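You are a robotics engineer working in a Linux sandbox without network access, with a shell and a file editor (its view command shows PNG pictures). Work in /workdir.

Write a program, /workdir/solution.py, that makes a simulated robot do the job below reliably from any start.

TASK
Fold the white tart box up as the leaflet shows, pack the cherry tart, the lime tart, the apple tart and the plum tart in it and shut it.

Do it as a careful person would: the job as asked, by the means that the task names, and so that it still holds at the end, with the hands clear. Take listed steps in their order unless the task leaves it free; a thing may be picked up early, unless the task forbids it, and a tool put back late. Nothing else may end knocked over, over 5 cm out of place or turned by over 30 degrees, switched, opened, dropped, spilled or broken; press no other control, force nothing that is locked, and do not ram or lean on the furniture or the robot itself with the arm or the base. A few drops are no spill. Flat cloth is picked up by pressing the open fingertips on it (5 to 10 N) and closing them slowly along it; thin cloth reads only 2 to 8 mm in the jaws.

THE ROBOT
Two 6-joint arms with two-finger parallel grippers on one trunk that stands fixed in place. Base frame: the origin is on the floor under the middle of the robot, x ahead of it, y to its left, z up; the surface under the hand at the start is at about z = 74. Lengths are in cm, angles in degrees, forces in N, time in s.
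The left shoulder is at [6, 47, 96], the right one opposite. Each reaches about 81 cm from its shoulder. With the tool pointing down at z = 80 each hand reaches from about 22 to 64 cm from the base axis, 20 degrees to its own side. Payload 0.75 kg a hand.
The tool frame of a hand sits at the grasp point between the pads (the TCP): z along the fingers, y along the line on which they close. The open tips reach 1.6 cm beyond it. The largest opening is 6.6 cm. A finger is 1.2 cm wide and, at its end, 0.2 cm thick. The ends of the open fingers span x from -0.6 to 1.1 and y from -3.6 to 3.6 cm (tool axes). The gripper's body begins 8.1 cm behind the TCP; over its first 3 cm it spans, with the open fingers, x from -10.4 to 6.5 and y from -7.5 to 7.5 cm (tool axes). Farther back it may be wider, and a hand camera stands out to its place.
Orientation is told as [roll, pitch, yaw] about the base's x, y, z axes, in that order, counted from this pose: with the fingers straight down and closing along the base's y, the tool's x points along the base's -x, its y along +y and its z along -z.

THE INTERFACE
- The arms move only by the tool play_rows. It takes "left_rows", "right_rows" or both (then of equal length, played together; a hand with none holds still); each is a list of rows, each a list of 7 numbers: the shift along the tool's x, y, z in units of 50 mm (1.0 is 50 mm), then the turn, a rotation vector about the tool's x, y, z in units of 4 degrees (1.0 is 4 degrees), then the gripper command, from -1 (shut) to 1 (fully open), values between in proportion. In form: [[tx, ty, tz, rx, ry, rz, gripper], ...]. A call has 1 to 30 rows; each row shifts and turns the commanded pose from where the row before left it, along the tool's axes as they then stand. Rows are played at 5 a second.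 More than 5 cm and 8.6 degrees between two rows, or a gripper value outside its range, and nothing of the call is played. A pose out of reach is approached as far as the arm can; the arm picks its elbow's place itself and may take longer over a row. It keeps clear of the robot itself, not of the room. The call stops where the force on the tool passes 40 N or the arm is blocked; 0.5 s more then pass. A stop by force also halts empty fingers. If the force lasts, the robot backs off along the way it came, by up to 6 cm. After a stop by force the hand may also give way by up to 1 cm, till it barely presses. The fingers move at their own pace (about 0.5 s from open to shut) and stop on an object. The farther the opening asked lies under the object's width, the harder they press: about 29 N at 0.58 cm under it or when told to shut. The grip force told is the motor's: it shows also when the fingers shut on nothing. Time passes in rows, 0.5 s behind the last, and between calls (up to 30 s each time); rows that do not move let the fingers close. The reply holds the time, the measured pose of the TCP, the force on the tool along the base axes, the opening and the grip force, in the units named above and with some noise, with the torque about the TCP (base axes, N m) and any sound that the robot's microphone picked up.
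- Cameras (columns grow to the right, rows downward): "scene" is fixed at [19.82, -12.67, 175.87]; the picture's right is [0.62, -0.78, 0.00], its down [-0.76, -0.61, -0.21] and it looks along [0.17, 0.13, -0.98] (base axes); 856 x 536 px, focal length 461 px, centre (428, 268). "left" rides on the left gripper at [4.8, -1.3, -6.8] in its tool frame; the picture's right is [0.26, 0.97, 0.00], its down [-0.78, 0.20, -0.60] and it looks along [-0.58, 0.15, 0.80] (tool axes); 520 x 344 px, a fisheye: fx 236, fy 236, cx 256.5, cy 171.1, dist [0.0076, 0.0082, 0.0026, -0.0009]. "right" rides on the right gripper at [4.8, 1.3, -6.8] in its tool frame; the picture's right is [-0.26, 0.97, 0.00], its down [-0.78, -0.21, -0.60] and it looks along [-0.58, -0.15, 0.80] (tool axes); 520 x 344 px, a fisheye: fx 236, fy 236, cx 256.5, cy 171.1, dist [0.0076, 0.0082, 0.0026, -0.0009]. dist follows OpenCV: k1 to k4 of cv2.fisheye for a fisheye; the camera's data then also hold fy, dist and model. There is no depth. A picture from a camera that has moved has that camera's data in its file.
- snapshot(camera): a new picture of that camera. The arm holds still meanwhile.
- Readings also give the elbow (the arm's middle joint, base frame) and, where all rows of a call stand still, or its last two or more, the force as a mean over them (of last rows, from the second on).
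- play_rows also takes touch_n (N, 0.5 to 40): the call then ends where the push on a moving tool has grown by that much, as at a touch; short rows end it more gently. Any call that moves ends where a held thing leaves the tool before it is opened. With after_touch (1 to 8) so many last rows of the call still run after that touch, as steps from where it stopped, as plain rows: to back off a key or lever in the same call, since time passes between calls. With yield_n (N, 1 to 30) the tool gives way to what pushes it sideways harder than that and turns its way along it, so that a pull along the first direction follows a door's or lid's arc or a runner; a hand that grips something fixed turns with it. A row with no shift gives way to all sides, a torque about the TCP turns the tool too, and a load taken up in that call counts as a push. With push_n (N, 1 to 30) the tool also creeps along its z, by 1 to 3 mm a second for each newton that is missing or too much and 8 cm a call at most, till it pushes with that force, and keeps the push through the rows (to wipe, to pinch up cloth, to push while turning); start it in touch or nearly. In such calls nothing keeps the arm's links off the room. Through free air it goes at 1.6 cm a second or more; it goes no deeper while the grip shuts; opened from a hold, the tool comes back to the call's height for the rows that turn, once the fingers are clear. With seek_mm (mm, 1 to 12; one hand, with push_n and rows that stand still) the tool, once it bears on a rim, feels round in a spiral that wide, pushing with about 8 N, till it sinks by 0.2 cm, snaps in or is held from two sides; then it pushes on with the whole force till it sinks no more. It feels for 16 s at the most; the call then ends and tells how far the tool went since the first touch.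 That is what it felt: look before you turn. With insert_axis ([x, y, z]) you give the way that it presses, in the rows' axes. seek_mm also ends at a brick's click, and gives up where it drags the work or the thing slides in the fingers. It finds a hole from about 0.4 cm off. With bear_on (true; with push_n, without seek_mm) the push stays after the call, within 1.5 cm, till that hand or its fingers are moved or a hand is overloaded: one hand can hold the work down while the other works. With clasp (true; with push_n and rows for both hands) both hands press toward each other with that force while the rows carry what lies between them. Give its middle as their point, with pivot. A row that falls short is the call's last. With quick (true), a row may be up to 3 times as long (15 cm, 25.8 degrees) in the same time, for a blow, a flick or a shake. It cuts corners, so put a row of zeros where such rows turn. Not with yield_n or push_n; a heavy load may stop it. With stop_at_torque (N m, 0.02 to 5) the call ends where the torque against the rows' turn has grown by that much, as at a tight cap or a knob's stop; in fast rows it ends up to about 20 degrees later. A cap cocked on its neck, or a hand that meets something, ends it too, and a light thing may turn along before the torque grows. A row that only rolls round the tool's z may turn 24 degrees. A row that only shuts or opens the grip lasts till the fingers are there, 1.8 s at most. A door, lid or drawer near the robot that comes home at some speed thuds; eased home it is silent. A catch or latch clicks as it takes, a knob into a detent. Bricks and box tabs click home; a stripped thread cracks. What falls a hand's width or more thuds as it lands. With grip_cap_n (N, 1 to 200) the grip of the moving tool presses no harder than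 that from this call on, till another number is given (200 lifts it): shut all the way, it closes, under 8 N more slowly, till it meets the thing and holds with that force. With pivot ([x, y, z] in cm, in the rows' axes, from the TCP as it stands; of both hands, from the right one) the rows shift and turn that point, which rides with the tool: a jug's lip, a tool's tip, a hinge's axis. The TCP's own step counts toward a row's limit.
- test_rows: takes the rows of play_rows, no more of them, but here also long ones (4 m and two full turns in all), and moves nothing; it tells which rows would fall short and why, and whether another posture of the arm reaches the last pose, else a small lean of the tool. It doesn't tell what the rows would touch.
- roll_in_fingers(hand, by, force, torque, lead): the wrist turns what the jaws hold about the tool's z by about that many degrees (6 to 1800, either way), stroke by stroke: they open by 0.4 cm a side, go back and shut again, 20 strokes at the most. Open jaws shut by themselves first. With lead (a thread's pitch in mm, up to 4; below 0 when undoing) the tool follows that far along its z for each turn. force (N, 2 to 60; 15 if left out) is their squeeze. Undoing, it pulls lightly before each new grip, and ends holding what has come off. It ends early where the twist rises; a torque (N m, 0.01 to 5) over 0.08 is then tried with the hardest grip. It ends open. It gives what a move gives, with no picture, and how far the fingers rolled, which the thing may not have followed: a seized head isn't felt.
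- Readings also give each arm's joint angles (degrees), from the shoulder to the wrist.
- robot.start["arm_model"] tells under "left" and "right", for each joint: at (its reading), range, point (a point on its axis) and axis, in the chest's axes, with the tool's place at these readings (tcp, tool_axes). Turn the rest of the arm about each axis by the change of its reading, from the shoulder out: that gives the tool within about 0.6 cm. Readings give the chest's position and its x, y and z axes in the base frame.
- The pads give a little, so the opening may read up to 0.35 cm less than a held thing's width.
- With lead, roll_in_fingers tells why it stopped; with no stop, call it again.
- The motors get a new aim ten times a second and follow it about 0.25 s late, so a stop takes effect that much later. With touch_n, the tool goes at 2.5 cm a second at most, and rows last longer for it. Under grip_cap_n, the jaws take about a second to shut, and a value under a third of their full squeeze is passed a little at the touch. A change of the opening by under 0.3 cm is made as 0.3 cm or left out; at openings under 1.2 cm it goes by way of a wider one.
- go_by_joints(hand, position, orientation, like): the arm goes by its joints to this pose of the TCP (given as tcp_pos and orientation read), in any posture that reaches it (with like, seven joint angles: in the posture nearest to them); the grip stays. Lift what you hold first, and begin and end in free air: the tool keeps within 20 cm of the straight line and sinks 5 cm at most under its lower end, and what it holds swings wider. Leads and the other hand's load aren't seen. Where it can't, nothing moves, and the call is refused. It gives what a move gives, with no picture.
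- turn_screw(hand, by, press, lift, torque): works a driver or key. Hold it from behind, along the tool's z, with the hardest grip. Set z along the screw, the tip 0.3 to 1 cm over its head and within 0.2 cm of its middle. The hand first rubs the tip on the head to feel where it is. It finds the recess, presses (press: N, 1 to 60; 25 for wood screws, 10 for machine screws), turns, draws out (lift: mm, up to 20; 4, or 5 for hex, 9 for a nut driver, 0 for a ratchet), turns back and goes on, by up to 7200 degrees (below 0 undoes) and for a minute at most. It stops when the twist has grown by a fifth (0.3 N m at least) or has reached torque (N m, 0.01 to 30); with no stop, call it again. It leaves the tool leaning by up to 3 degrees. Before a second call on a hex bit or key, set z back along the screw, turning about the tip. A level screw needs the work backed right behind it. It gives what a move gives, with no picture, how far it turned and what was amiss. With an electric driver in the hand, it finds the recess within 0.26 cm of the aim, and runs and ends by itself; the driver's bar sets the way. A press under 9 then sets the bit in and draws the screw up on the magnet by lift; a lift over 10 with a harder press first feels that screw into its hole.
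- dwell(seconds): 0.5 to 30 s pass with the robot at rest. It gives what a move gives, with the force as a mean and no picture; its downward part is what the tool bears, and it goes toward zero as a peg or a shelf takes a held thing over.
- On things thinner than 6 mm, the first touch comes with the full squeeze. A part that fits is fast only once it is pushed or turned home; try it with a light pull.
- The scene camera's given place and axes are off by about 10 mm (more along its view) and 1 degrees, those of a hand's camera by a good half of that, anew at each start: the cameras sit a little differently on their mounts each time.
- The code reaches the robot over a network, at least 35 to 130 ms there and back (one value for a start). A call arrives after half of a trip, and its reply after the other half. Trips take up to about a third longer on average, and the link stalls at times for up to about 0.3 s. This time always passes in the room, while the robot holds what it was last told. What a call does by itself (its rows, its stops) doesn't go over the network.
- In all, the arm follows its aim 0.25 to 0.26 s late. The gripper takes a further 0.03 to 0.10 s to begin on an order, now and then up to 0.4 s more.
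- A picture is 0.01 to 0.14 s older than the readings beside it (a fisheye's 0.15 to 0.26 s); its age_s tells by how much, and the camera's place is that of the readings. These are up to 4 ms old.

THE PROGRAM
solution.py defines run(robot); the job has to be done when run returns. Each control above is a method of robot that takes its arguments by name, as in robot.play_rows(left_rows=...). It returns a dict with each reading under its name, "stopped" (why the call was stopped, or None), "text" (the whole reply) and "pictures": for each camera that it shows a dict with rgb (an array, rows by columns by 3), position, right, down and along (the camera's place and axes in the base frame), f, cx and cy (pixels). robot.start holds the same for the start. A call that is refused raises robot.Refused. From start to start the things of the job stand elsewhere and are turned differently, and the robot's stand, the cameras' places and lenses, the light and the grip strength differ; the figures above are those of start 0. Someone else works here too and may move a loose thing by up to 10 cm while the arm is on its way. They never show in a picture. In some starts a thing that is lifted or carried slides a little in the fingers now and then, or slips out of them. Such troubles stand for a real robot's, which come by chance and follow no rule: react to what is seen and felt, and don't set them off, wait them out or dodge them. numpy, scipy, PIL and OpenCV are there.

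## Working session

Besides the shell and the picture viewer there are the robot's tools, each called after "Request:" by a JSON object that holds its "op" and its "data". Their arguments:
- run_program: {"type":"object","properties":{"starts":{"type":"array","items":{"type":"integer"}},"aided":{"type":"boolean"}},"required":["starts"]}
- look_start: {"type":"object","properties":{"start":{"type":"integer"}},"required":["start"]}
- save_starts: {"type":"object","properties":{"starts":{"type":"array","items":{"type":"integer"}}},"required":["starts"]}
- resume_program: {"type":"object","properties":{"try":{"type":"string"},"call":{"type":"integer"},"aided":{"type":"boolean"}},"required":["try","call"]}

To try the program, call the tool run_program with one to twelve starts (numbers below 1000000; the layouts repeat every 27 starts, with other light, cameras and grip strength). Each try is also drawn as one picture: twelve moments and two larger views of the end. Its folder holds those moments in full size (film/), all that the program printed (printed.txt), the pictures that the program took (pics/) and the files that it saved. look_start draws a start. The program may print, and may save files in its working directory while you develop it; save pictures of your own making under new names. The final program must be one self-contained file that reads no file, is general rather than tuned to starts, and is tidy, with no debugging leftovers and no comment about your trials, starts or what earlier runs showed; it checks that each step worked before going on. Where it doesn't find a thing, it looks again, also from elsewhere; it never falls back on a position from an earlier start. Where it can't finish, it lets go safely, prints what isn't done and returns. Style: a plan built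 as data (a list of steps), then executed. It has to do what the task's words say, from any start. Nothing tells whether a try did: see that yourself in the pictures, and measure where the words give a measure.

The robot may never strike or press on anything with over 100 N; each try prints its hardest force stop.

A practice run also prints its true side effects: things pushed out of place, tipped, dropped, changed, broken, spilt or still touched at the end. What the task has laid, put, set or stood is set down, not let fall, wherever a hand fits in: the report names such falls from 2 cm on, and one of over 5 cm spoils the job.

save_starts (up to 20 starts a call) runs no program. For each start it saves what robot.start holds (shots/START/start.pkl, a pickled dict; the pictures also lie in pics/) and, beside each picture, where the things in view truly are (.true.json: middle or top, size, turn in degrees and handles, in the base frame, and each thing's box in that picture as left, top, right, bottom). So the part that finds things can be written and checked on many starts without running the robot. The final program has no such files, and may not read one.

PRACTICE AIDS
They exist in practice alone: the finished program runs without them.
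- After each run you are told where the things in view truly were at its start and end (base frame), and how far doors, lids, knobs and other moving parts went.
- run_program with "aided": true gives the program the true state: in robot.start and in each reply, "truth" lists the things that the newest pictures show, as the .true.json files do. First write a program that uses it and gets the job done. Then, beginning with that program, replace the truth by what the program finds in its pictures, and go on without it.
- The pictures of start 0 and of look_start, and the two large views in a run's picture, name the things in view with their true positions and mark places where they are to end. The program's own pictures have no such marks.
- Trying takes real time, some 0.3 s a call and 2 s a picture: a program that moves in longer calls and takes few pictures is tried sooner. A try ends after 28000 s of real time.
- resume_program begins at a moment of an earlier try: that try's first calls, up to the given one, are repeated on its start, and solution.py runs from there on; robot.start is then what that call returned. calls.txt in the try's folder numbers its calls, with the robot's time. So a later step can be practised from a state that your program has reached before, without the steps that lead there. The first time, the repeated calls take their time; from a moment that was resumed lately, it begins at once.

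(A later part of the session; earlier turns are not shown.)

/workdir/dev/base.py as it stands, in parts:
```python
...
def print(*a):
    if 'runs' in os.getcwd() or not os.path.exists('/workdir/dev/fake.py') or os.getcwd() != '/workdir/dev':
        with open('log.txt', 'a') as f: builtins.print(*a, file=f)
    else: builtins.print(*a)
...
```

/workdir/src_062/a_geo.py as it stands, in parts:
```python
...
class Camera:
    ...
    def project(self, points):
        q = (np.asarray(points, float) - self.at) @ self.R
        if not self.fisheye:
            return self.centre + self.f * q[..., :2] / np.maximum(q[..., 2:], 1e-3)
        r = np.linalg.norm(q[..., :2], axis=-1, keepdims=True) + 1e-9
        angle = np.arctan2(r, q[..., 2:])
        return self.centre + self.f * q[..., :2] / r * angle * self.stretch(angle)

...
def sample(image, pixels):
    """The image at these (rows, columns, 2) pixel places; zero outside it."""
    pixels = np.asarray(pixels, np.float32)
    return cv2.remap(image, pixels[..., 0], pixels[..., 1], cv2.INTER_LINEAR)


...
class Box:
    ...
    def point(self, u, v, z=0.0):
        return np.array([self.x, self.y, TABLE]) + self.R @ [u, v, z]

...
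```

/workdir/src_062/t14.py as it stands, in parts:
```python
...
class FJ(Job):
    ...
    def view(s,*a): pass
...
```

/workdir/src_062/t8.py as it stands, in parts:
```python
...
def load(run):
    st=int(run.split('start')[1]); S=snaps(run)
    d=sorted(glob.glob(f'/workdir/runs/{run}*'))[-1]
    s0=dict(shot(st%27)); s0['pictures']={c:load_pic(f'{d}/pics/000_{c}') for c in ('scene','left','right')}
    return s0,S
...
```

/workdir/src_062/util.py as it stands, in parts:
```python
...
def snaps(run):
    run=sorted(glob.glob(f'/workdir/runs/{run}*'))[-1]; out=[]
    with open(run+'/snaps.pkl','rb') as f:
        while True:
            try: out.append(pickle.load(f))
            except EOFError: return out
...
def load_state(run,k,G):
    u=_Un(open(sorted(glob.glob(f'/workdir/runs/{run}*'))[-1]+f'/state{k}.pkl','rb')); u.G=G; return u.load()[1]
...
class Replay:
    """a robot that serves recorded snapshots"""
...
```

View /tmp/m.png

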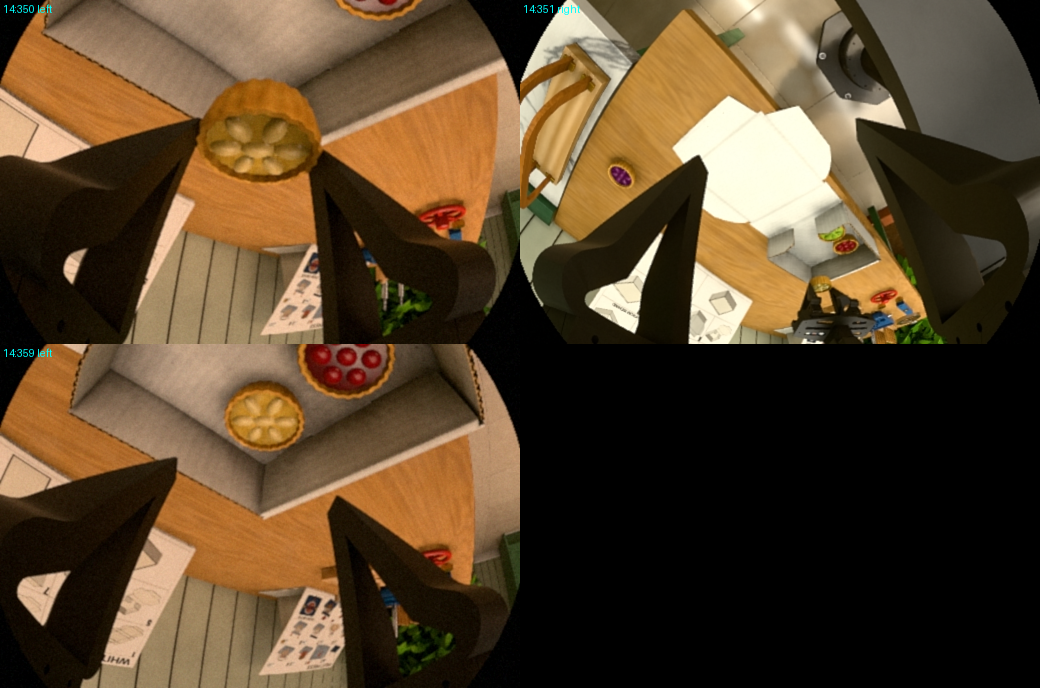

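```bash
cd /workdir/src; cat util.py; cat c_see.py; ls ../runs | tail -40 | tr '\n' ' '
```

```text
import json, pickle, glob, os, time
import numpy as np
from PIL import Image
np.set_printoptions(precision=2, suppress=True, linewidth=200)
NAMES = {'front':'front wall','rim':'wall top','inner':'inner wall','back':'back wall','lid':'lid','flap':'lid flap',
 'side+':'left side','side-':'right side','wing+':'left lid wing','wing-':'right lid wing',
 'front ear+':'left front ear','front ear-':'right front ear','back ear+':'left back ear','back ear-':'right back ear'}
def shot_truth(i):
    T={}
    for c in ['scene','left','right']:
        for t in json.load(open(f'/workdir/shots/{i}/pics/000_{c}.true.json'))['things']: T[t['name']]=t
    return T
def shot(i): return pickle.load(open(f'/workdir/shots/{i}/start.pkl','rb'))
def load_pic(path):
    p=json.load(open(path+'.json')); p['rgb']=np.array(Image.open(path+'.png').convert('RGB')); return p
def montage(ims, cols, w, out='/tmp/m.png', labels=None):
    from PIL import ImageDraw
    ims=[Image.fromarray(i) if isinstance(i,np.ndarray) else i for i in ims]
    ims=[i.resize((w,int(i.height*w/i.width)),Image.LANCZOS) for i in ims]
    h=max(i.height for i in ims); M=Image.new('RGB',(cols*w,-(-len(ims)//cols)*h))
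    for k,i in enumerate(ims):
        if labels: ImageDraw.Draw(i).text((3,3),str(labels[k]),fill=(0,255,255))
        M.paste(i,((k%cols)*w,(k//cols)*h))
    M.save(out); print(M.size)
def overlay(view, box, scale=2):
    import cv2
    im=cv2.resize(view.rgb,None,fx=scale,fy=scale,interpolation=cv2.INTER_CUBIC).copy()
    P,px,n,o=view.outline(box)
    if len(P):
        off,cl=view.find_edges(px,n,4)
        for p,c,d in zip(px,cl,off): cv2.circle(im,tuple(int(v) for v in ((p+.5)*scale-.5).round()),1,(0,200,0) if c and abs(d-view.own[6])<1.2 else (255,0,0),-1)
    return im
def snaps(run):
    run=sorted(glob.glob(f'/workdir/runs/{run}*'))[-1]; out=[]
    with open(run+'/snaps.pkl','rb') as f:
        while True:
            try: out.append(pickle.load(f))
            except EOFError: return out
def true_flat(T):
    """x,y,yaw from the parts' centres of a flat blank"""
    c=np.array(T['white tart box']['centre'][:2]); A=[];B=[]
    for n,uv in (('lid flap',(0,-30.7)),('lid',(0,-20.9)),('inner wall',(0,16.45)),('wall top',(0,13.6)),('front wall',(0,10.72)),('back wall',(0,-10.72)),('left side',(10.72,0)),('right side',(-10.72,0)),('',(0,0))):
        t=T.get(('white tart box '+n).strip())
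        if t: A.append(uv); B.append(t['centre'][:2])
    A=np.array(A,float);B=np.array(B); a=A-A.mean(0); b=B-B.mean(0)
    th=np.arctan2((a[:,0]*b[:,1]-a[:,1]*b[:,0]).sum(),(a*b).sum()); R=np.array([[np.cos(th),-np.sin(th)],[np.sin(th),np.cos(th)]])
    return (*(B.mean(0)-R@A.mean(0)),np.degrees(th))
class _Un(pickle.Unpickler):
    def persistent_load(self, name): return self.G[name]
def load_state(run,k,G):
    u=_Un(open(sorted(glob.glob(f'/workdir/runs/{run}*'))[-1]+f'/state{k}.pkl','rb')); u.G=G; return u.load()[1]
def truth_folds(r,old=None):
    T={t['name']:t for t in r.get('truth') or []}
    return (old or {})|{k:T['white tart box '+v]['now'] for k,v in NAMES.items() if 'white tart box '+v in T}
class Replay:
    """a robot that serves recorded snapshots"""
    def __init__(s,job,S): s.job,s.S=job,list(S); job.robot=s
    def snapshot(s,camera):
        n,c,r=s.S.pop(0); assert c==camera,(n,c,camera)
        for a in s.job.arms.arm.values(): a.read(r)
        return r
from b_arm import *  # dev


# ---------------------------------------------------------------- seeing the box

CUT_WORTH = 25    # so many pixels of white are worth one pixel's length of a cut edge
SHOW = 0  # dev


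class Stand:
    """The stand of the scene camera, which sits a little off its given place."""

    def __init__(self):
        self.errors = np.zeros(6)
        self.spread = np.diag(np.r_[[1.3] * 3, [1.2] * 3] ** 2)

    @staticmethod
    def camera_pose(camera, p, R, errors):
        return camera[0] + errors[:3], expm(np.radians(errors[3:])) @ camera[1]


class View(Camera):
    """A picture sorted into white card and brown wood, seen from where its carrier really holds the camera.

    `own` is what is left for this picture alone: a shift, a turn and the pixels by which white spills over.
    """

    OWN_DOUBT = np.r_[[0.06] * 3, [0.002] * 3, 0.5]

    def __init__(self, picture, carrier):
        super().__init__(picture)
        self.smooth = rgb = cv2.GaussianBlur(self.rgb.astype(np.float32), (0, 0), 0.7)
        red, self.blue = rgb[..., 0], np.ascontiguousarray(rgb[..., 2])
        ratio = (self.blue + 2) / (red + 2)
        plain = np.abs(rgb[..., 1] - (red + self.blue) / 2) < 0.12 * red + 6
        self.card = np.clip((ratio - 0.55) / 0.15, 0, 1) * np.clip((self.blue - 45) / 25, 0, 1) * plain
        self.wood = np.clip((0.6 - ratio) / 0.12, 0, 1) * np.clip((red - 35) / 25, 0, 1)
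        filled = cv2.morphologyEx(self.blue, cv2.MORPH_CLOSE, np.ones((9, 9)))
        on_card = cv2.morphologyEx(self.card, cv2.MORPH_CLOSE, np.ones((9, 9)))
        self.cut = cv2.GaussianBlur(np.clip(((filled - self.blue) / (filled + 10) - 0.1) / 0.3, 0, 1) * on_card, (0, 0), 1.5)
        self.carrier = carrier
        self.read = (self.at, self.R), getattr(carrier, 'p', None), getattr(carrier, 'R', None)
        self.place(carrier.errors, np.zeros(7))
        nudged = [carrier.camera_pose(*self.read, carrier.errors + 0.01 * e) for e in np.eye(len(carrier.errors))]
        self.by_errors = np.array([np.r_[at - self.at, logm(R @ self.R.T)] for at, R in nudged]).T / 0.01

    def place(self, errors, own):
        at, R = self.carrier.camera_pose(*self.read, errors)
        self.own, self.at, self.R = own, at + own[:3], expm(own[3:6]) @ R

    def outline(self, box):
        """Points of the box at which white should end in this picture, their pixels, normals and panels."""
        frames = box.frames
        points, outward, owner = [], [], []
        for index, (name, slab) in enumerate(SLABS.items()):
            R, t = frames[name]
            face = CARD if (self.at - t) @ R[:, 2] > CARD / 2 else 0.0
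            points.append((slab.points + face * Z) @ R.T + t)
            outward.append(np.c_[slab.outward @ R.T, np.cross(slab.outward, Z) @ R.T])
            owner += [index] * len(slab.points)
        points, outward, owner = np.vstack(points), np.vstack(outward), np.array(owner)
        pixels = self.project(points)
        tangent = self.project(points + 0.05 * outward[:, 3:]) - pixels
        normals = tangent[:, ::-1] * [1, -1] / (np.linalg.norm(tangent, axis=1, keepdims=True) + 1e-9)
        away = self.project(points + 0.05 * outward[:, :3]) - pixels
        normals *= np.sign((normals * away).sum(axis=1, keepdims=True))
        keep = ((pixels > 4) & (pixels < np.array(self.blue.shape[::-1]) - 5)).all(axis=1)
        points, pixels, normals, owner = points[keep], pixels[keep], normals[keep], owner[keep]
        probes = self.rays(np.vstack([pixels + k * normals for k in (-0.05, -2, 0.5, 2)]))
        depth, white = (a.reshape(4, -1) for a in box.trace(self.at, probes))
        seen = np.abs(depth[0] - np.linalg.norm(points - self.at, axis=1)) < 0.5
        keep = seen & white[1] & ~white[2] & ~white[3]
        return points[keep], pixels[keep], normals[keep], owner[keep]

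    def along_cuts(self, box, names):
        """The length, in pixels, over which dark lines on white lie where these panels show their cut edges."""
        points, along = [], []
        for name in names:
            (R, t), slab = box.frames[name], SLABS[name]
            places = (slab.points[slab.cut] + CARD / 2 * Z) @ R.T + t
            outward = slab.outward[slab.cut] @ R.T
            shown = ((self.at - places) * outward).sum(axis=1) > 0
            points.append(places[shown])
            along.append(np.cross(outward[shown], R[:, 2]))
        points, along = np.vstack(points), np.vstack(along)
        if not len(points):
            return 0.0
        pixels, reach = self.project(points), np.linalg.norm(points - self.at, axis=1)
        seen = box.trace(self.at, (points - self.at) / reach[:, None])[0] > reach - 0.3
        return (sample(self.cut, [pixels])[0] * seen) @ np.linalg.norm(self.project(points + 0.5 * along) - pixels, axis=1)

    def find_edges(self, pixels, normals, reach):
        """How many pixels out along each normal white gives way to brown, and how clearly."""
        steps = np.arange(-reach - 3, reach + 8)
        lines = pixels[:, None] + steps[:, None] * normals[:, None]
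        blue, card, wood = (sample(image, lines) for image in (self.blue, self.card, self.wood))
        n = 2 * reach + 1
        drop = blue[:, :-2] - blue[:, 2:]
        brown = np.max([wood[:, k:k + n] for k in range(4, 10)], axis=0)
        clear = np.clip(drop[:, 2:2 + n] / (blue[:, 1:1 + n] + 20), 0, 1) * card[:, 1:1 + n] * brown
        peak = (drop[:, 2:2 + n] >= drop[:, 1:1 + n]) & (drop[:, 2:2 + n] >= drop[:, 3:3 + n])
        best = (clear * peak * np.exp(-(steps[3:3 + n] / reach) ** 2)).argmax(axis=1)
        rows = np.arange(len(best))
        a, b, c = (drop[rows, best + k] for k in (1, 2, 3))
        offset = best - reach + np.clip((a - c) / (2 * (a - 2 * b + c) - 1e-6), -0.5, 0.5)
        return offset, (clear * peak)[rows, best] > 0.15


def fit(box, views, doubt, reaches=(30, 20, 14, 9, 6, 4, 3, 3), learn=False):
    """The box that lays its outline best on the pictures, and the share of that outline that was found.

    doubt: how far 'place' (cm), 'yaw' and each named crease (degrees) may be from what `box` says.
    With learn, a good fit also teaches the arms and the stand their errors.
    """
    names = [name for name in CREASES if doubt.get(name)]
    moved = np.array([[name in carried_by(panel) for name in names] for panel in PANELS], float)
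    carriers = list(dict.fromkeys(view.carrier for view in views))
    means = ([np.r_[box.x, box.y, box.yaw, [box.fold[name] for name in names]]]
             + [carrier.errors for carrier in carriers] + [np.zeros(7) for _ in views])
    spreads = ([np.diag(np.r_[doubt['place'], doubt['place'], doubt['yaw'], [doubt[name] for name in names]] ** 2.0)]
               + [carrier.spread for carrier in carriers] + [np.diag(View.OWN_DOUBT ** 2) for _ in views])
    ends = np.cumsum([len(mean) for mean in means])
    part = {key: slice(end - len(mean), end) for key, mean, end in zip(['box'] + carriers + views, means, ends)}
    start, firmness = np.concatenate(means), np.linalg.inv(block_diag(*spreads))
    state = start
    for reach in reaches:
        H, g = firmness.copy(), firmness @ (start - state)
        frames, found, expected = box.frames, 0, 0
        for view in views:
            view.place(state[part[view.carrier]], state[part[view]])
            points, pixels, normals, owner = view.outline(box)
            if len(points) < 5:
                continue
            offset, clear = view.find_edges(pixels, normals, reach if view.fisheye else max(reach // 2, 3))
            offset -= view.own[6]
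            slope = np.stack([((view.project(points + 0.01 * e) - pixels) * normals).sum(axis=1) / 0.01
                              for e in (X, Y, Z)], axis=1)
            J = np.zeros((len(points), len(state)))
            J[:, :2] = slope[:, :2]
            J[:, 2] = np.radians(np.cross(points - box.point(0, 0), slope)[:, 2])
            for j, name in enumerate(names):
                (R, t), (_, crease, way, _) = frames[name], PANELS[name]
                lever = points - (R @ [*crease, CARD / 2] + t)
                J[:, 3 + j] = np.radians(np.cross(lever @ R, slope @ R) @ np.cross([*way, 0], Z)) * moved[owner, j]
            by_camera = np.c_[-slope, -np.cross(points - view.at, slope)]
            J[:, part[view]] = np.c_[by_camera, np.ones(len(points))]
            J[:, part[view.carrier]] = by_camera @ view.by_errors
            scale = reach / 4 if view.fisheye else max(reach / 8, 0.6)
            weight = clear / (1 + (offset / scale) ** 2) / (2 * scale) ** 2
            H += J.T @ (J * weight[:, None])
            g += J.T @ (offset * weight)
            bare = (sample(view.card + view.wood, [pixels - 3 * normals, pixels + 3 * normals]) > 0.5).all(axis=0)
            found += (bare & clear & (np.abs(offset) < 2)).sum()
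            expected += bare.sum()
        state = state + np.linalg.solve(H, g)
        box = Box(*state[:3], box.fold | dict(zip(names, state[3:])))
    share, spread = found / max(expected, 40), np.linalg.inv(H)
    for view in views:
        view.place(state[part[view.carrier]], state[part[view]])
    if learn and share > 0.6:
        for carrier in carriers:
            carrier.errors, carrier.spread = state[part[carrier]], spread[part[carrier], part[carrier]]
    return box, share


def search(box, views, turns, within):
    """The place on the table, and the one of these yaws, at which the box's shape matches the pictures best."""
    cell, half = 0.5, 36
    ticks = np.arange(-half, half + cell, cell)
    wide = np.arange(-half - within, half + within + cell, cell)

    def ground(steps):
        x, y = np.meshgrid(box.x + steps, box.y + steps, indexing='ij')
        return np.stack([x, y, np.full_like(x, TABLE)], axis=-1)

    seen = {view: sample(view.card - view.wood, view.project(ground(wide))) for view in views}
    best = (-np.inf, box)
    for yaw in turns:
        turned, score = Box(box.x, box.y, yaw, box.fold), 0
        for view in views:
            white = turned.trace(view.at, (ground(ticks) - view.at).reshape(-1, 3))[1]
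            shape = white.reshape(len(ticks), -1).astype(np.float32)
            ring = cv2.dilate(shape, np.ones((9, 9))) - shape
            score += cv2.matchTemplate(seen[view], shape - ring, cv2.TM_CCORR)
        i, j = np.unravel_index(score.argmax(), score.shape)
        if score[i, j] > best[0]:
            best = score[i, j], Box(box.x - within + i * cell, box.y - within + j * cell, yaw, box.fold)
    return best[1]


def sweep(name, *span):
    """Folds of one crease to try."""
    return [{name: angle} for angle in range(*span)]


def scan(box, views, folds, edge):
    """The box with the one of these folds that matches the pictures best. edge: where the table begins."""
    moving = [panel for panel in PANELS if set(folds[0]) & set(carried_by(panel))]
    trials = [box.but(fold) for fold in folds]
    scores = np.zeros(len(trials))
    corners = np.vstack([SLABS[panel].points[::4] @ R.T + t for trial in trials[::3] + trials[-1:]
                         for panel, (R, t) in trial.frames.items() if panel in moving])
    for view in views:
        pixels = view.project(corners)
        low = np.maximum(pixels.min(axis=0) - 6, 0)
        high = np.minimum(pixels.max(axis=0) + 6, np.array(view.blue.shape[::-1]) - 1)
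        if (high - low).min() < 4:
            continue
        pitch = max(np.sqrt(np.prod(high - low) / 5000), 1)
        pixels = np.stack(np.meshgrid(*(np.arange(a, b, pitch) for a, b in zip(low, high))), axis=-1)
        ahead = view.on_level(pixels, TABLE)[..., 0]
        evidence = (sample(view.card, pixels) * ((ahead > edge + 1) & (ahead < 62)) - sample(view.wood, pixels)).ravel()
        rays = view.rays(pixels).reshape(-1, 3)
        rest_depth, rest_white = box.trace(view.at, rays, [panel for panel in PANELS if panel not in moving])
        for k, trial in enumerate(trials):
            depth, white = trial.trace(view.at, rays, moving)
            scores[k] += evidence[np.where(depth < rest_depth, white, rest_white)].sum() * pitch ** 2
            scores[k] += CUT_WORTH * view.along_cuts(trial, moving)
    if SHOW: print(np.round(scores - scores.min()).astype(int))  # dev
    return trials[scores.argmax()]
053_start19 054_start19 055_start19 056_start19 057_start0 057_start15 057_start16 057_start21 058_start0 058_start15 058_start16 058_start19 058_start21 059_start16 060_start0 060_start11 060_start15 060_start16 060_start21 060_start24 060_start5 060_start7 061_start1 061_start12 061_start14 061_start17 061_start2 061_start3 061_start4 061_start5 061_start6 061_start8 062_start1 062_start12 062_start14 062_start17 062_start2 062_start4 062_start6 062_start8 
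```

```bash
cd /workdir/src; ls ../shots | wc -l; cat > t42.py <<'E'
import sys,re
from util import *
import h_lid as L
from h_lid import *
seen=set(); rows=[]
for run in sorted(glob.glob('/workdir/runs/0[456]*'),reverse=True):
    s=run.split('start')[-1]
    if s in seen or not os.path.exists(run+'/state1.pkl') or not os.path.exists(run+'/state0.pkl'): continue
    try: job=load_state(os.path.basename(run),1,vars(L))
    except Exception as e: continue
    seen.add(s)
    S=[]
    with open(run+'/snaps.pkl','rb') as f:
        for _ in range(8): S.append(pickle.load(f))
    R=Replay(job,S); out={}
    for n,c,r in S:
        v=job.view(c)
        P=np.array([job.box.point(u,w) for u in np.arange(-6,6.1,1) for w in np.arange(-26,12,1)])
        px=v.project(P); col=sample(v.smooth,[px])[0]; ok=(col.min(axis=1)>60)&(col.max(axis=1)<250)
        wood=np.median(v.smooth[v.wood>.9],axis=0)
        if ok.sum()>20: out.setdefault(c,[]).append(np.r_[np.median(col[ok]/col[ok][:,:1],axis=0)[1:],wood[1:]/wood[0],ok.sum()/max((col.min(axis=1)>60).sum(),1)])
    print(s,*(np.median(out[c],axis=0) for c in out))
E
python3 t42.py
```

```text
27
8 [0.94 0.82 0.68 0.28 1.  ] [0.92 0.81 0.66 0.25 1.  ]
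6 [1.03 0.94 0.75 0.34 1.  ] [1.   0.9  0.72 0.29 1.  ]
4 [0.99 0.92 0.73 0.36 1.  ] [1.03 0.97 0.74 0.31 0.72]
2 [1.   0.97 0.73 0.36 1.  ] [1.   0.96 0.71 0.29 1.  ]
17 [0.95 0.86 0.68 0.25 1.  ] [0.97 0.87 0.68 0.23 1.  ]
14 [0.84 0.68 0.61 0.27 0.65] [0.98 0.87 0.73 0.34 0.38]
12 [1.   0.9  0.73 0.31 1.  ] [0.96 0.83 0.7  0.28 0.86]
1 [0.98 0.87 0.71 0.27 1.  ] [0.97 0.85 0.71 0.25 1.  ]
5 [0.98 0.95 0.71 0.35 1.  ] [0.98 0.94 0.71 0.34 1.  ]
3 [0.99 0.88 0.72 0.28 1.  ] [0.97 0.85 0.69 0.24 1.  ]
7 [1.02 1.   0.74 0.4  1.  ] [1.04 1.02 0.76 0.36 1.  ]
24 [0.98 0.89 0.71 0.29 1.  ] [0.95 0.86 0.69 0.28 0.95]
21 [0.97 0.89 0.7  0.31 1.  ] [0.98 0.9  0.7  0.29 1.  ]
16 [0.98 0.9  0.72 0.35 0.77] [0.94 0.84 0.7  0.33 0.43]
15 [0.98 0.94 0.71 0.35 0.85] [0.96 0.91 0.69 0.34 1.  ]
11 [0.97 0.86 0.71 0.29 1.  ] [0.97 0.87 0.7  0.29 1.  ]
0 [0.94 0.89 0.7  0.37 0.53] [0.98 0.91 0.72 0.36 1.  ]
19 [0.99 0.89 0.71 0.3  1.  ] [0.97 0.87 0.71 0.3  1.  ]
9 [0.96 0.89 0.68 0.27 1.  ] [0.96 0.89 0.69 0.29 1.  ]
```

```bash
cd /workdir/src; cat e_ops.py; cat b_arm.py
```

```text
from d_job import *  # dev


# ---------------------------------------------------------------- folding a panel that lies on the table

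PINCH_FROM = 30
PRESS, HARD = 17, 20    # N
GAP = 0.5    # between the outer finger and the panel as the hand comes down
LENGTH = {'side': 5.15, 'wing': 4.43, 'flap': 4.2, 'inner': 5.0}


class Crease:
    """Poses of a hand whose jaws close across a crease, with the inner finger on the panel that stays down."""

    def __init__(self, box, name, station, finger, lean=0):
        _, at, way, _ = PANELS[name]
        self.out = box.R @ [*way, 0]
        self.axis = np.cross(self.out, Z)
        self.origin = box.point(*np.where(way, at, station))
        self.level = tool(sin(lean) * self.axis - cos(lean) * Z, -finger * self.out)
        self.finger = finger

    def pose(self, inside, z, tilt, width, press=0.0, inward=0.0, command=None, share=0.0, rows=1):
        """The inner fingertip is `inside` the crease at height z, and the outer one is raised by `tilt` degrees."""
        R = rot(self.axis, tilt) @ self.level
        tip = fingertip(self.level, self.finger, width)
        point = self.origin - inside * self.out + z * Z
        across = np.array([0, -self.finger * width * share, 0])
        return Pose(point + R @ across, R, tip + across, width if command is None else command,
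                    -press * Z - inward * self.out, rows)


def seat(job, side, crease, inside):
    """Press the inner fingertip on the card, and tip the hand till the outer one just touches the table."""
    arm, level, step = job.arms[side], -2.2, 0
    for _ in range(6):
        level += step
        job.arms.go({side: [crease.pose(inside, CARD, level, WIDE, PRESS, share=0.12, rows=2)]}, rest=2)
        on_outer = 0.5 + 100 * arm.torque @ crease.axis / (WIDE * max(arm.force[2], 10))
        if on_outer < 0.35 and (on_outer > 0.15 or step > 0):
            break
        step = 0.4 if on_outer > 0.35 else -0.5
    log('   LEVEL', round(level, 1), round(on_outer, 2))  # log
    return level


def stroke(job, side, crease, length, angle, wanted, tilt):
    """Fold a panel from where it rests toward the angle wanted.

    The inner finger pins the box down. The outer one takes the panel's edge along as the hand tips over,
    and, once the panel stands high enough not to slip off, draws it in.
    """
    span, height = length * cos(angle) + CARD / 2 * sin(angle), length * sin(angle)
    inside = min(WIDE - GAP - span, length + 0.2)
    under = min(0.8, inside - 0.3)    # so that the inner finger cannot slide into the crease
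    pinch = angle > PINCH_FROM and wanted > 130

    def width(tilt):
        return inside * cos(tilt) + np.sqrt(max(length ** 2 - (height + inside * sin(tilt)) ** 2, 0))

    def at(tilt, width, press, command=None, rows=1):
        return crease.pose(inside, CARD, tilt, width, press, 2, command, rows=rows)

    while not pinch and tilt > 5 and tilt + np.degrees(np.arcsin(min((height + inside * sin(tilt)) / length, 1))) > wanted:
        tilt -= 1
    job.arms.go({side: [crease.pose(inside, height + 4, -2, WIDE), crease.pose(inside, CARD + 0.4, -2, WIDE, rows=2),
                        crease.pose(inside, CARD, -2, WIDE, PRESS, share=0.12, rows=3)]})
    level = seat(job, side, crease, inside) if height < 0.6 else -2
    way = [crease.pose(inside, CARD, level, inside + span, PRESS, command=inside + span - under, share=0.12, rows=5)]
    job.arms.go({side: way + [at(t, width(t), PRESS, width(t) - under) for t in tilt * np.array([0.22, 0.6, 1])]},
                grip_cap_n=9 if pinch else 12)
    job.view(OTHER[side])  # log
    closed = width(tilt)
    if pinch:
        folded = min(wanted, 90 + tilt + np.degrees(np.arcsin(min(inside * cos(tilt) / length, 1))))
        closed = min((inside * sin(folded) + CARD) / sin(folded - tilt), closed - under)
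        press, rows = (HARD, 10) if folded > 135 else (10, 2)
        way = [at(tilt, w, force) for w, force in np.linspace((width(tilt) - under, 10), (closed, press), 6)]
        job.arms.go({side: way + [at(tilt, closed, press, closed - 0.4, rows)]}, grip_cap_n=30)
        job.view(OTHER[side])  # log
    way = [crease.pose(inside, CARD, tilt, w, 5) for w in np.linspace(closed, WIDE, int((WIDE - closed) / 0.6) + 3)]
    job.arms.go({side: way + [crease.pose(inside, 3, tilt * 0.7, WIDE), crease.pose(inside, 8, tilt * 0.3, WIDE)]})


def crease_panel(job, name, rest, peak, end, station, bench):
    """Fold a panel up from the table, stroke by stroke, until it stays at the angle `rest`."""
    side, length, bench = job.hand(end), LENGTH[name.strip('+-')], job.bench(bench, whole=name.endswith('-'))
    walls = [other for other in standing(job.box) if name not in carried_by(other)]
    ears = [other for other in CREASES if PANELS[other][0] == name and 'ear' in other]

    def merit(finger, lean=0, tilt=40, insides=(1, 4)):
        crease = Crease(job.box, name, station, finger, lean)
        least = 1.5
        for pose in [crease.pose(insides[0], CARD, -3, WIDE), crease.pose(insides[0], CARD, tilt, 5),
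                     crease.pose(insides[0], CARD, tilt, WIDE), crease.pose(insides[1], CARD, tilt, 1.5)]:
            middles, radii = hand_spheres(pose.p, pose.R, pose.width)
            room = (job.box.distance(middles, walls) - radii).min() + 0.7
            least = min(least, ease(side, pose.p, pose.R), room)
        facing_box = np.sign(crease.level[:, 0] @ (crease.origin - job.box.point(0, -5)))
        return least + min(least, 0) * 3 + 0.3 * facing_box - abs(lean) / 20 + tilt / 12

    def inspect():
        job.park(OTHER[side])
        crease, views, angle = Crease(job.box, name, station, finger), [], job.box.fold[name]
        outside, far_inside, over = (crease.pose(inside, 10.5, 0, WIDE) for inside in (-2, 15, 9))
        for pose in (outside if ease(side, outside.p, outside.R) > 0.3 else far_inside, over):
            job.travel(**{side: pose})
            views.append(job.view(side))
        job.look(views + [job.view(OTHER[side])],
                 [sweep(name, 0, int(min(angle + 65, 108)), 3)] + [sweep(ear, -40, 9, 8) for ear in ears if angle > PINCH_FROM])
        return job.box.fold[name]

    drag_box(job, bench)
    finger = max((1, -1), key=merit)
    angle = inspect()
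    for _ in range(14):
        if angle > rest:
            return
        if not job.box.near(bench, 2.2):
            drag_box(job, bench)
            angle = inspect()
        inside = min(WIDE - GAP - length * cos(angle), length)
        choices = [(lean, tilt) for lean in (-18, -9, 0, 9, 18) for tilt in (32, 36, 40, 44)]
        lean, tilt = max(choices, key=lambda choice: merit(finger, *choice, (inside, inside))
                         - abs(choice[0]) / 15 * (angle < 10))
        log('   stroke', finger, lean, tilt, 0, round(merit(finger, lean, tilt, (inside, inside)) - tilt / 12, 1))  # log
        stroke(job, side, Crease(job.box, name, station, finger, lean), length, angle, peak, tilt)
        peak += 3 * (angle > PINCH_FROM + 25)
        angle = inspect()
    if angle <= rest:
        raise Failed(f'the {name} would not fold')


# ---------------------------------------------------------------- moving and holding the box

def drag_box(job, bench, slack=1):
    """Slide the box under the fingertips of both hands to this place."""
    press, friction = 8, 0.45
    spots = {1: (7.85, WALL) if job.box.fold['front'] > 80 else (11, CARD), -1: (-19, CARD)}
    for more in (0, 0, 0.5, 1):
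        box = job.box
        if box.near(bench, slack + more):
            return

        def pressing(end, share, above, down=0.0, along=0.0):
            u, (v, z) = np.clip(42 - box.x, -3, 0), spots[end]
            moved = box.toward(bench, 1.07 * share)
            way = moved.R.T @ unit(bench.point(u, v) - box.point(u, v))
            return Stance(moved, -90 * end).at(u, v, z + above, 3, push=along * way - down * Z, rows=2)

        job.travel(**{job.hand(end): pressing(end, 0, 2.5) for end in spots})
        job.arms.go({job.hand(end): [pressing(end, 0, 0.3), pressing(end, 0, 0, press)]
                     + [pressing(end, share, 0, press, friction * press) for share in np.linspace(0, 1, 6)]
                     + [pressing(end, 1, 0, press, friction * press), pressing(end, 1, 0, press),
                        pressing(end, 1, 0.5), pressing(end, 1, 11 - spots[end][1])] for end in spots}, rest=2)
        job.box = box.toward(bench, 1)
        job.look([job.view(side) for side in SIGN])
    if not job.box.near(bench, slack + 1.2):
        raise Failed('the box would not slide into reach')


def hold(job, end, v=5.0, lean=25, press=13):
    """Pin the box's floor down with the hand from that end."""
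    stance, side = Stance(job.box, 0, -90 * end, lean), job.hand(end)

    def at(z, down=0.0):
        return stance.at(0, v * end, z, 1, (0, end, 0), -down * Z, rows=2)

    job.travel(**{side: at(2)})
    job.arms.go({side: [at(CARD + 0.3), at(CARD, press)]})


def fold_ear(job, end, sign):
    """Sweep an ear round with one fingertip, low down, and pinch it onto its side wall so that it stays in."""
    name = f"{'front' if end > 0 else 'back'} ear{'+' if sign > 0 else '-'}"
    side = job.hand(end)
    mirror = np.array([sign, end, 1])
    wall = 8.15 + 5 * cos(job.box.fold['side' + name[-1]])

    def finger(u, v, z, lean, width=WIDE, push=(0, 0, 0), **more):
        skew = np.clip(8 * (u - 11), 0, 25) * (sign < 0)    # keeps the hand off the robot's body
        stance = Stance(job.box, 90 * end, -(90 + skew) * end, lean)
        return stance.at(*mirror * [u, v, z], width, (-sign, 0, 0), mirror * push, **more)

    bent = max(-job.box.fold[name], 0)
    start = wall + 2.4 + 5.9 * sin(bent), 7.8 + 4.5 * cos(bent)
    job.travel(**{side: finger(*start, 8, 40, 0.6)})
    job.arms.go({side: [finger(*start, 1.4, 40, 0.6), finger(8.2, 12.3, 1.4, 40, 1.5), finger(5.3, 11.0, 1.9, 40),
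                        finger(4.2, 9.3, 2.3, 33), finger(4.0, 7.2, 2.3, 25, 6, (0, -1, 0)),
                        finger(4.6, 5.0, 2.2, 20, 5.2, (0, -1, 0))]}, step=1.5)
    job.view(job.hand(-end))  # log
    job.arms.go({side: [finger(5.5, 3.9, 2.0, 18, 4.1), finger(6.4, 3.4, 1.8, 18, 3), finger(7.2, 3.2, 1.8, 18, 2),
                        finger(7.8, 3.2, 1.8, 18, 1.2), finger(7.8, 3.2, 1.8, 18, 1.2, command=0.3, rows=3)]}, grip_cap_n=16)
    job.view(job.hand(-end))  # log
    job.arms.go({side: [finger(6.4, 3.2, 1.8, 18, 2.1, rows=2), finger(4.8, 3.6, 2.2, 18, 3.6, rows=2), finger(3.6, 5, 2.8, 18, 4.7, rows=2),
                        finger(1.8, 6, 3.3, 18, 6.4, rows=3), finger(1.8, 6, 3.3, 18, 6.4), finger(2.2, 6.5, 5, 18), finger(2.5, 7, 10, 10)]}, step=2, rest=2)


def fold_ears(job, end):
    """Turn in both ears at one end of the box."""
    names = {sign: f"{'front' if end > 0 else 'back'} ear{'+' if sign > 0 else '-'}" for sign in (1, -1)}

    def sticking_out():
        return [sign for sign, name in names.items() if job.box.fold[name] < (60 if end > 0 else 82)]

    def turned_in():
        job.survey([sweep(name, -48, 116, 4) for name in names.values()])
        return not sticking_out()

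    drag_box(job, job.bench(nearest=41))
    for _ in until(turned_in, 4, 'the ears would not stay in'):
        job.park(job.hand(end))
        hold(job, -end)
        for sign in sticking_out():
            fold_ear(job, end, sign)
from a_geo import *  # dev


# ---------------------------------------------------------------- the arms

UPPER_ARM, FOREARM, HAND = 30.59, 30.0, 19.97
WIDE = 6.6
GIVE = 0.01 / np.array([1.2, 4.3, 3.2, 0.45, 1.2, 0.3])    # degrees per N cm
STICTION = np.array([0.22, 0.58, 0.46, 0.11, 0.1, 0.32])    # degrees
SAG = np.array([0, 0.0233, 0.022, 0.16, 0.13, 0])    # degrees per cm that the hand's weight hangs out
SHOULDER = {'left': np.array([6.0, 47.0, 96.0]), 'right': np.array([6.0, -47.0, 96.0])}
OTHER = {'left': 'right', 'right': 'left'}


def joints_for(side, p, R):
    """Waist, upper arm and forearm (both from upright), forearm roll, wrist pitch and wrist roll, in degrees."""
    wrist = p - HAND * R[:, 2] - SHOULDER[side]
    d = min(np.linalg.norm(wrist), UPPER_ARM + FOREARM - 0.01)
    waist = np.degrees(np.arctan2(wrist[1], wrist[0]))
    upper = np.degrees(np.arctan2(np.hypot(*wrist[:2]), wrist[2])
                       - np.arccos((UPPER_ARM ** 2 + d * d - FOREARM ** 2) / (2 * UPPER_ARM * d)))
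    elbow = 180 - np.degrees(np.arccos((UPPER_ARM ** 2 + FOREARM ** 2 - d * d) / (2 * UPPER_ARM * FOREARM)))
    M = (rot(Z, waist) @ rot(Y, upper + elbow)).T @ R
    hand = np.degrees([np.arctan2(M[1, 2], M[0, 2]), np.arccos(np.clip(M[2, 2], -1, 1)), np.arctan2(M[2, 1], -M[2, 0])])
    return np.r_[waist, upper, elbow, hand]


def chain(side, q):
    """The tool's place and axes at these joint angles, and how it moves with each joint (cm, radians)."""
    p, R, axes = SHOULDER[side], np.eye(3), []
    for angle, axis, length in zip(q, (Z, Y, Y, Z, Y, Z), (0, UPPER_ARM, FOREARM, 0, 0, HAND)):
        axes.append((R @ axis, p))
        R = R @ rot(axis, angle)
        p = p + length * R[:, 2]
    return p, R, np.array([np.r_[np.cross(axis, p - at), axis] for axis, at in axes]).T


def sag(side, q):
    """How far the hand's weight turns each joint from what it is told."""
    _, R, levers = chain(side, q)
    return SAG * (np.r_[-Z, np.cross(17 * R[:, 2], Z)] @ levers)


def finger_balls():
    """Balls that fill a finger, a flat wedge: x, how far out from the pad, z and radius."""
    balls = []
    for z in (1.3, 0.4, -0.7, -1.9, -3.1, -4.5, -6.4):
        low, high, half = max(0.49 * z - 0.75, -3), min(1.65 - 0.35 * z, 3.2), 0.3 - 0.12 * z
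        balls += [(x, half, z, half + 0.12) for x in np.linspace(low + half, high - half, 3)]
    return np.array(balls)


FINGER = finger_balls()
BODY = np.array([[0, y, -9.5, 1.9] for y in range(-6, 7, 2)] + [[0, 0, z, 3.6] for z in (-12, -15, -18, -21)]
                + [[-8, 0, -9.8, 2.8], [-5, 0, -11.5, 2.0], [4.8, 0, -8, 2.2], [4.5, 0, -10, 2.2]])


def hand_spheres(p, R, width):
    """Balls that fill the hand: middles and radii."""
    finger = FINGER + [0, width / 2, 0, 0]
    balls = np.vstack([finger, finger * [1, -1, 1, 1], BODY])
    return p + balls[:, :3] @ R.T, balls[:, 3]


def hand_gap(one, two):
    (P, r), (Q, s) = hand_spheres(*one), hand_spheres(*two)
    return (np.linalg.norm(P[:, None] - Q, axis=2) - r[:, None] - s).min()


def ease(side, p, R):
    """How far this pose lies inside the arm's limits, in about centimetres; below zero it is not to be used."""
    q = joints_for(side, p, R)
    reach = np.linalg.norm(p - HAND * R[:, 2] - SHOULDER[side])
    middles, radii = hand_spheres(p, R, WIDE)
    off_body = (np.maximum(middles[:, 0] - 17.5, middles[:, 2] - 84) - radii).min()
    return min(59.6 - reach, (80 - q[1]) / 3, (123 - q[4]) / 3, (q[4] - 12) / 3, (170 - abs(q[5])) / 3,
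               (168 - abs(q[3])) / 3, off_body)


class Failed(Exception):
    """A step did not do what it should."""


class Stopped(Failed):
    """A move was stopped before its end."""


class Pose:
    """A point `tip` of the tool (tool axes) is to be at `point`, pushing on the room with `push` (N)."""

    def __init__(self, point, R, tip=(0, 0, 1.6), width=None, push=(0, 0, 0), rows=1, swing=False):
        self.R, self.tip, self.push = R, np.array(tip, float), np.array(push, float)
        self.p = np.array(point, float) - R @ self.tip
        self.width, self.rows, self.swing = width, rows, swing


class Arm:
    """One arm: turns poses in the room into rows, allowing for its soft joints and for what its readings miss."""

    def __init__(self, side, reply):
        self.side = side
        self.width = WIDE
        self.slack = np.zeros(6)
        self.errors = np.zeros(15)    # joint zeros, shoulder's shift, camera's shift and turn on its mount
        self.spread = np.diag(np.r_[1.0, 0.6, 0.6, 3.5, 1.5, 0.6, [0.45] * 3, [0.6] * 3, [0.6] * 3] ** 2)
        self.read(reply)
        self.restart()

    def read(self, reply):
        self.p = np.array(reply[self.side + '_tcp_pos'], float)
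        self.R = Rotation.from_euler('xyz', reply[self.side + '_orientation'], degrees=True).as_matrix() @ TOOL_DOWN
        self.opening = reply[self.side + '_width']
        self.force = np.array(reply[self.side + '_wrist_force'], float)
        self.torque = np.array(reply[self.side + '_torque'], float)
        self.joints = reply[self.side + '_joint angles']

    def true_pose(self, p=None, R=None, errors=None):
        """Where the tool really is when it is read to be at this pose (the present one if none is given)."""
        errors = self.errors if errors is None else errors
        q = joints_for(self.side, *((self.p, self.R) if p is None else (p, R)))
        p, R, _ = chain(self.side, q + errors[:6])
        return p + errors[6:9], R

    def miss(self, pose):
        """The way from where the tool's tip is to where this pose has it."""
        p, R = self.true_pose()
        return pose.p - p + (pose.R - R) @ pose.tip

    def camera_pose(self, camera, p, R, errors):
        """Where a camera that was read at `camera`, with the tool at (p, R), really was."""
        at, axes = self.true_pose(p, R, errors)
        return (at + axes @ (R.T @ (camera[0] - p) + errors[9:12]),
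                axes @ expm(np.radians(errors[12:])) @ R.T @ camera[1])

    def halt(self):
        """After a stop the robot holds the arm where it is, by a command that can only be guessed."""
        q = joints_for(self.side, self.p, self.R)
        self.aim, self.adrift = chain(self.side, q - sag(self.side, q))[:2], True

    def restart(self):
        """Go on from where the arm is read to be."""
        self.halt()
        self.want = self.told = self.true_pose()
        self.push, self.trim = np.zeros(3), np.zeros(3)

    def route(self, poses, step, turn):
        """One (place, axes, opening, tip, push) for each row on the way through these poses."""
        (p0, R0), push0, width, way = self.want, self.push, self.width, []
        for pose in poses:
            width = width if pose.width is None else pose.width
            a, b = p0 + R0 @ pose.tip, pose.p + pose.R @ pose.tip
            if pose.swing:
                q0, q1 = joints_for(self.side, p0, R0), joints_for(self.side, pose.p, pose.R)
                marks = [chain(self.side, q0 + (q1 - q0) * t)[:2] for t in np.linspace(0, 1, 7)]
                marks = [(p + R @ pose.tip, R) for p, R in marks]
                for (point, _), z in zip(marks, np.linspace(a[2], b[2], 7)):
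                    point[2] = max(point[2], z)
                marks[0], marks[-1] = (a, R0), (b, pose.R)
            else:
                marks = [(a, R0), (b, pose.R)]
            legs = [(a, b - a, Ra, logm(Ra.T @ Rb)) for (a, Ra), (b, Rb) in zip(marks, marks[1:])]
            needs = np.cumsum([0] + [max(np.linalg.norm(d) / step, np.degrees(np.linalg.norm(r)) / turn, 1e-6)
                                     for _, d, _, r in legs])
            count = max(pose.rows, int(np.ceil(needs[-1])))
            for share in np.arange(1, count + 1) / count:
                at = np.interp(share * needs[-1], needs, np.arange(len(needs)))
                k = min(int(at), len(legs) - 1)
                start, shift, R, turned = legs[k]
                R = R @ expm(turned * (at - k))
                way.append((start + shift * (at - k) - R @ pose.tip, R, width, pose.tip,
                            push0 + (pose.push - push0) * share))
            p0, R0, push0 = pose.p, pose.R, pose.push
        return way

    def row(self, p, R, width, tip, push):
        """The row that takes the tool to this pose."""
        q, before = (joints_for(self.side, at - self.errors[6:9], axes) for at, axes in ((p + self.trim, R), self.told))
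        self.slack = np.clip(self.slack + (q - before) / 0.12, -1, 1)
        self.want, self.told, self.push, self.width = (p, R), (p + self.trim, R), push, width
        give = GIVE * (np.r_[push, np.cross(R @ tip, push)] @ chain(self.side, q)[2])
        p, R, _ = chain(self.side, q - self.errors[:6] + give - sag(self.side, q) + STICTION * self.slack)
        at, axes = self.aim
        shift, turn = axes.T @ (p - at), np.degrees(logm(axes.T @ R))
        over = max(1, np.linalg.norm(shift) / 4.95, np.linalg.norm(turn) / 8.5)
        shift, turn = shift / over, turn / over
        self.aim = at + axes @ shift, axes @ expm(np.radians(turn))
        return [float(v) for v in (*shift / 5, *turn / 4, np.clip(2 * width / WIDE - 1, -1, 1))]


class Arms:
    """Both arms of the robot."""

    def __init__(self, robot):
        self.robot = robot
        self.arm = {side: Arm(side, robot.start) for side in SHOULDER}
        self.clicks = 0

    def __getitem__(self, side):
        return self.arm[side]

    def go(self, poses, step=3.5, turn=7.0, rest=0, folding=True, **options):
        """Move the hands named in `poses` through their poses together."""
        ways = {side: self[side].route(way, step, turn) for side, way in poses.items()}
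        first, count = 0, max(len(way) for way in ways.values()) + rest
        while first < count:
            span = range(first, min(first + 30, count))
            rows = {side + '_rows': [self[side].row(*way[min(i, len(way) - 1)]) for i in span]
                    for side, way in ways.items()}
            reply = self.robot.play_rows(**rows, **options)
            for arm in self.arm.values():
                arm.read(reply)
            self.clicks += sum(line.count('click') for line in reply['text'].splitlines() if line.startswith('heard'))
            stopped = reply['stopped'] or ('a pose is out of reach' if 'out of reach' in reply['text'] else '')
            if folding and 'left the tool' in stopped:    # card that gives way in the jaws feels like a lost load
                first += int(re.search(r'row (\d+)', stopped)[1])
                for side in ways:
                    self[side].halt()
            elif stopped:
                for arm in self.arm.values():
                    arm.restart()
                raise Stopped(stopped)
            else:
                first = span.stop

    def settle(self, side, pose, within=0.15, **options):
        """Go to a pose, and trim the hand's commands from here on by what the readings show it to miss."""
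        arm = self[side]
        for _ in range(3):
            self.go({side: [pose]}, rest=1, **options)
            miss = arm.miss(pose)
            if np.linalg.norm(miss) < within:
                return
            arm.trim = np.clip(arm.trim + 0.7 * miss, -1, 1)

    def anchor(self, side):
        """Tell an arm in free air its pose outright, so that the rows after it start from a known command."""
        arm = self[side]
        p, R = arm.aim
        orientation = Rotation.from_matrix(R @ TOOL_DOWN).as_euler('xyz', degrees=True)
        with suppress(self.robot.Refused):
            arm.read(self.robot.go_by_joints(hand=side, position=p.tolist(), orientation=orientation.tolist(),
                                             like=arm.joints))
            arm.adrift = False
```

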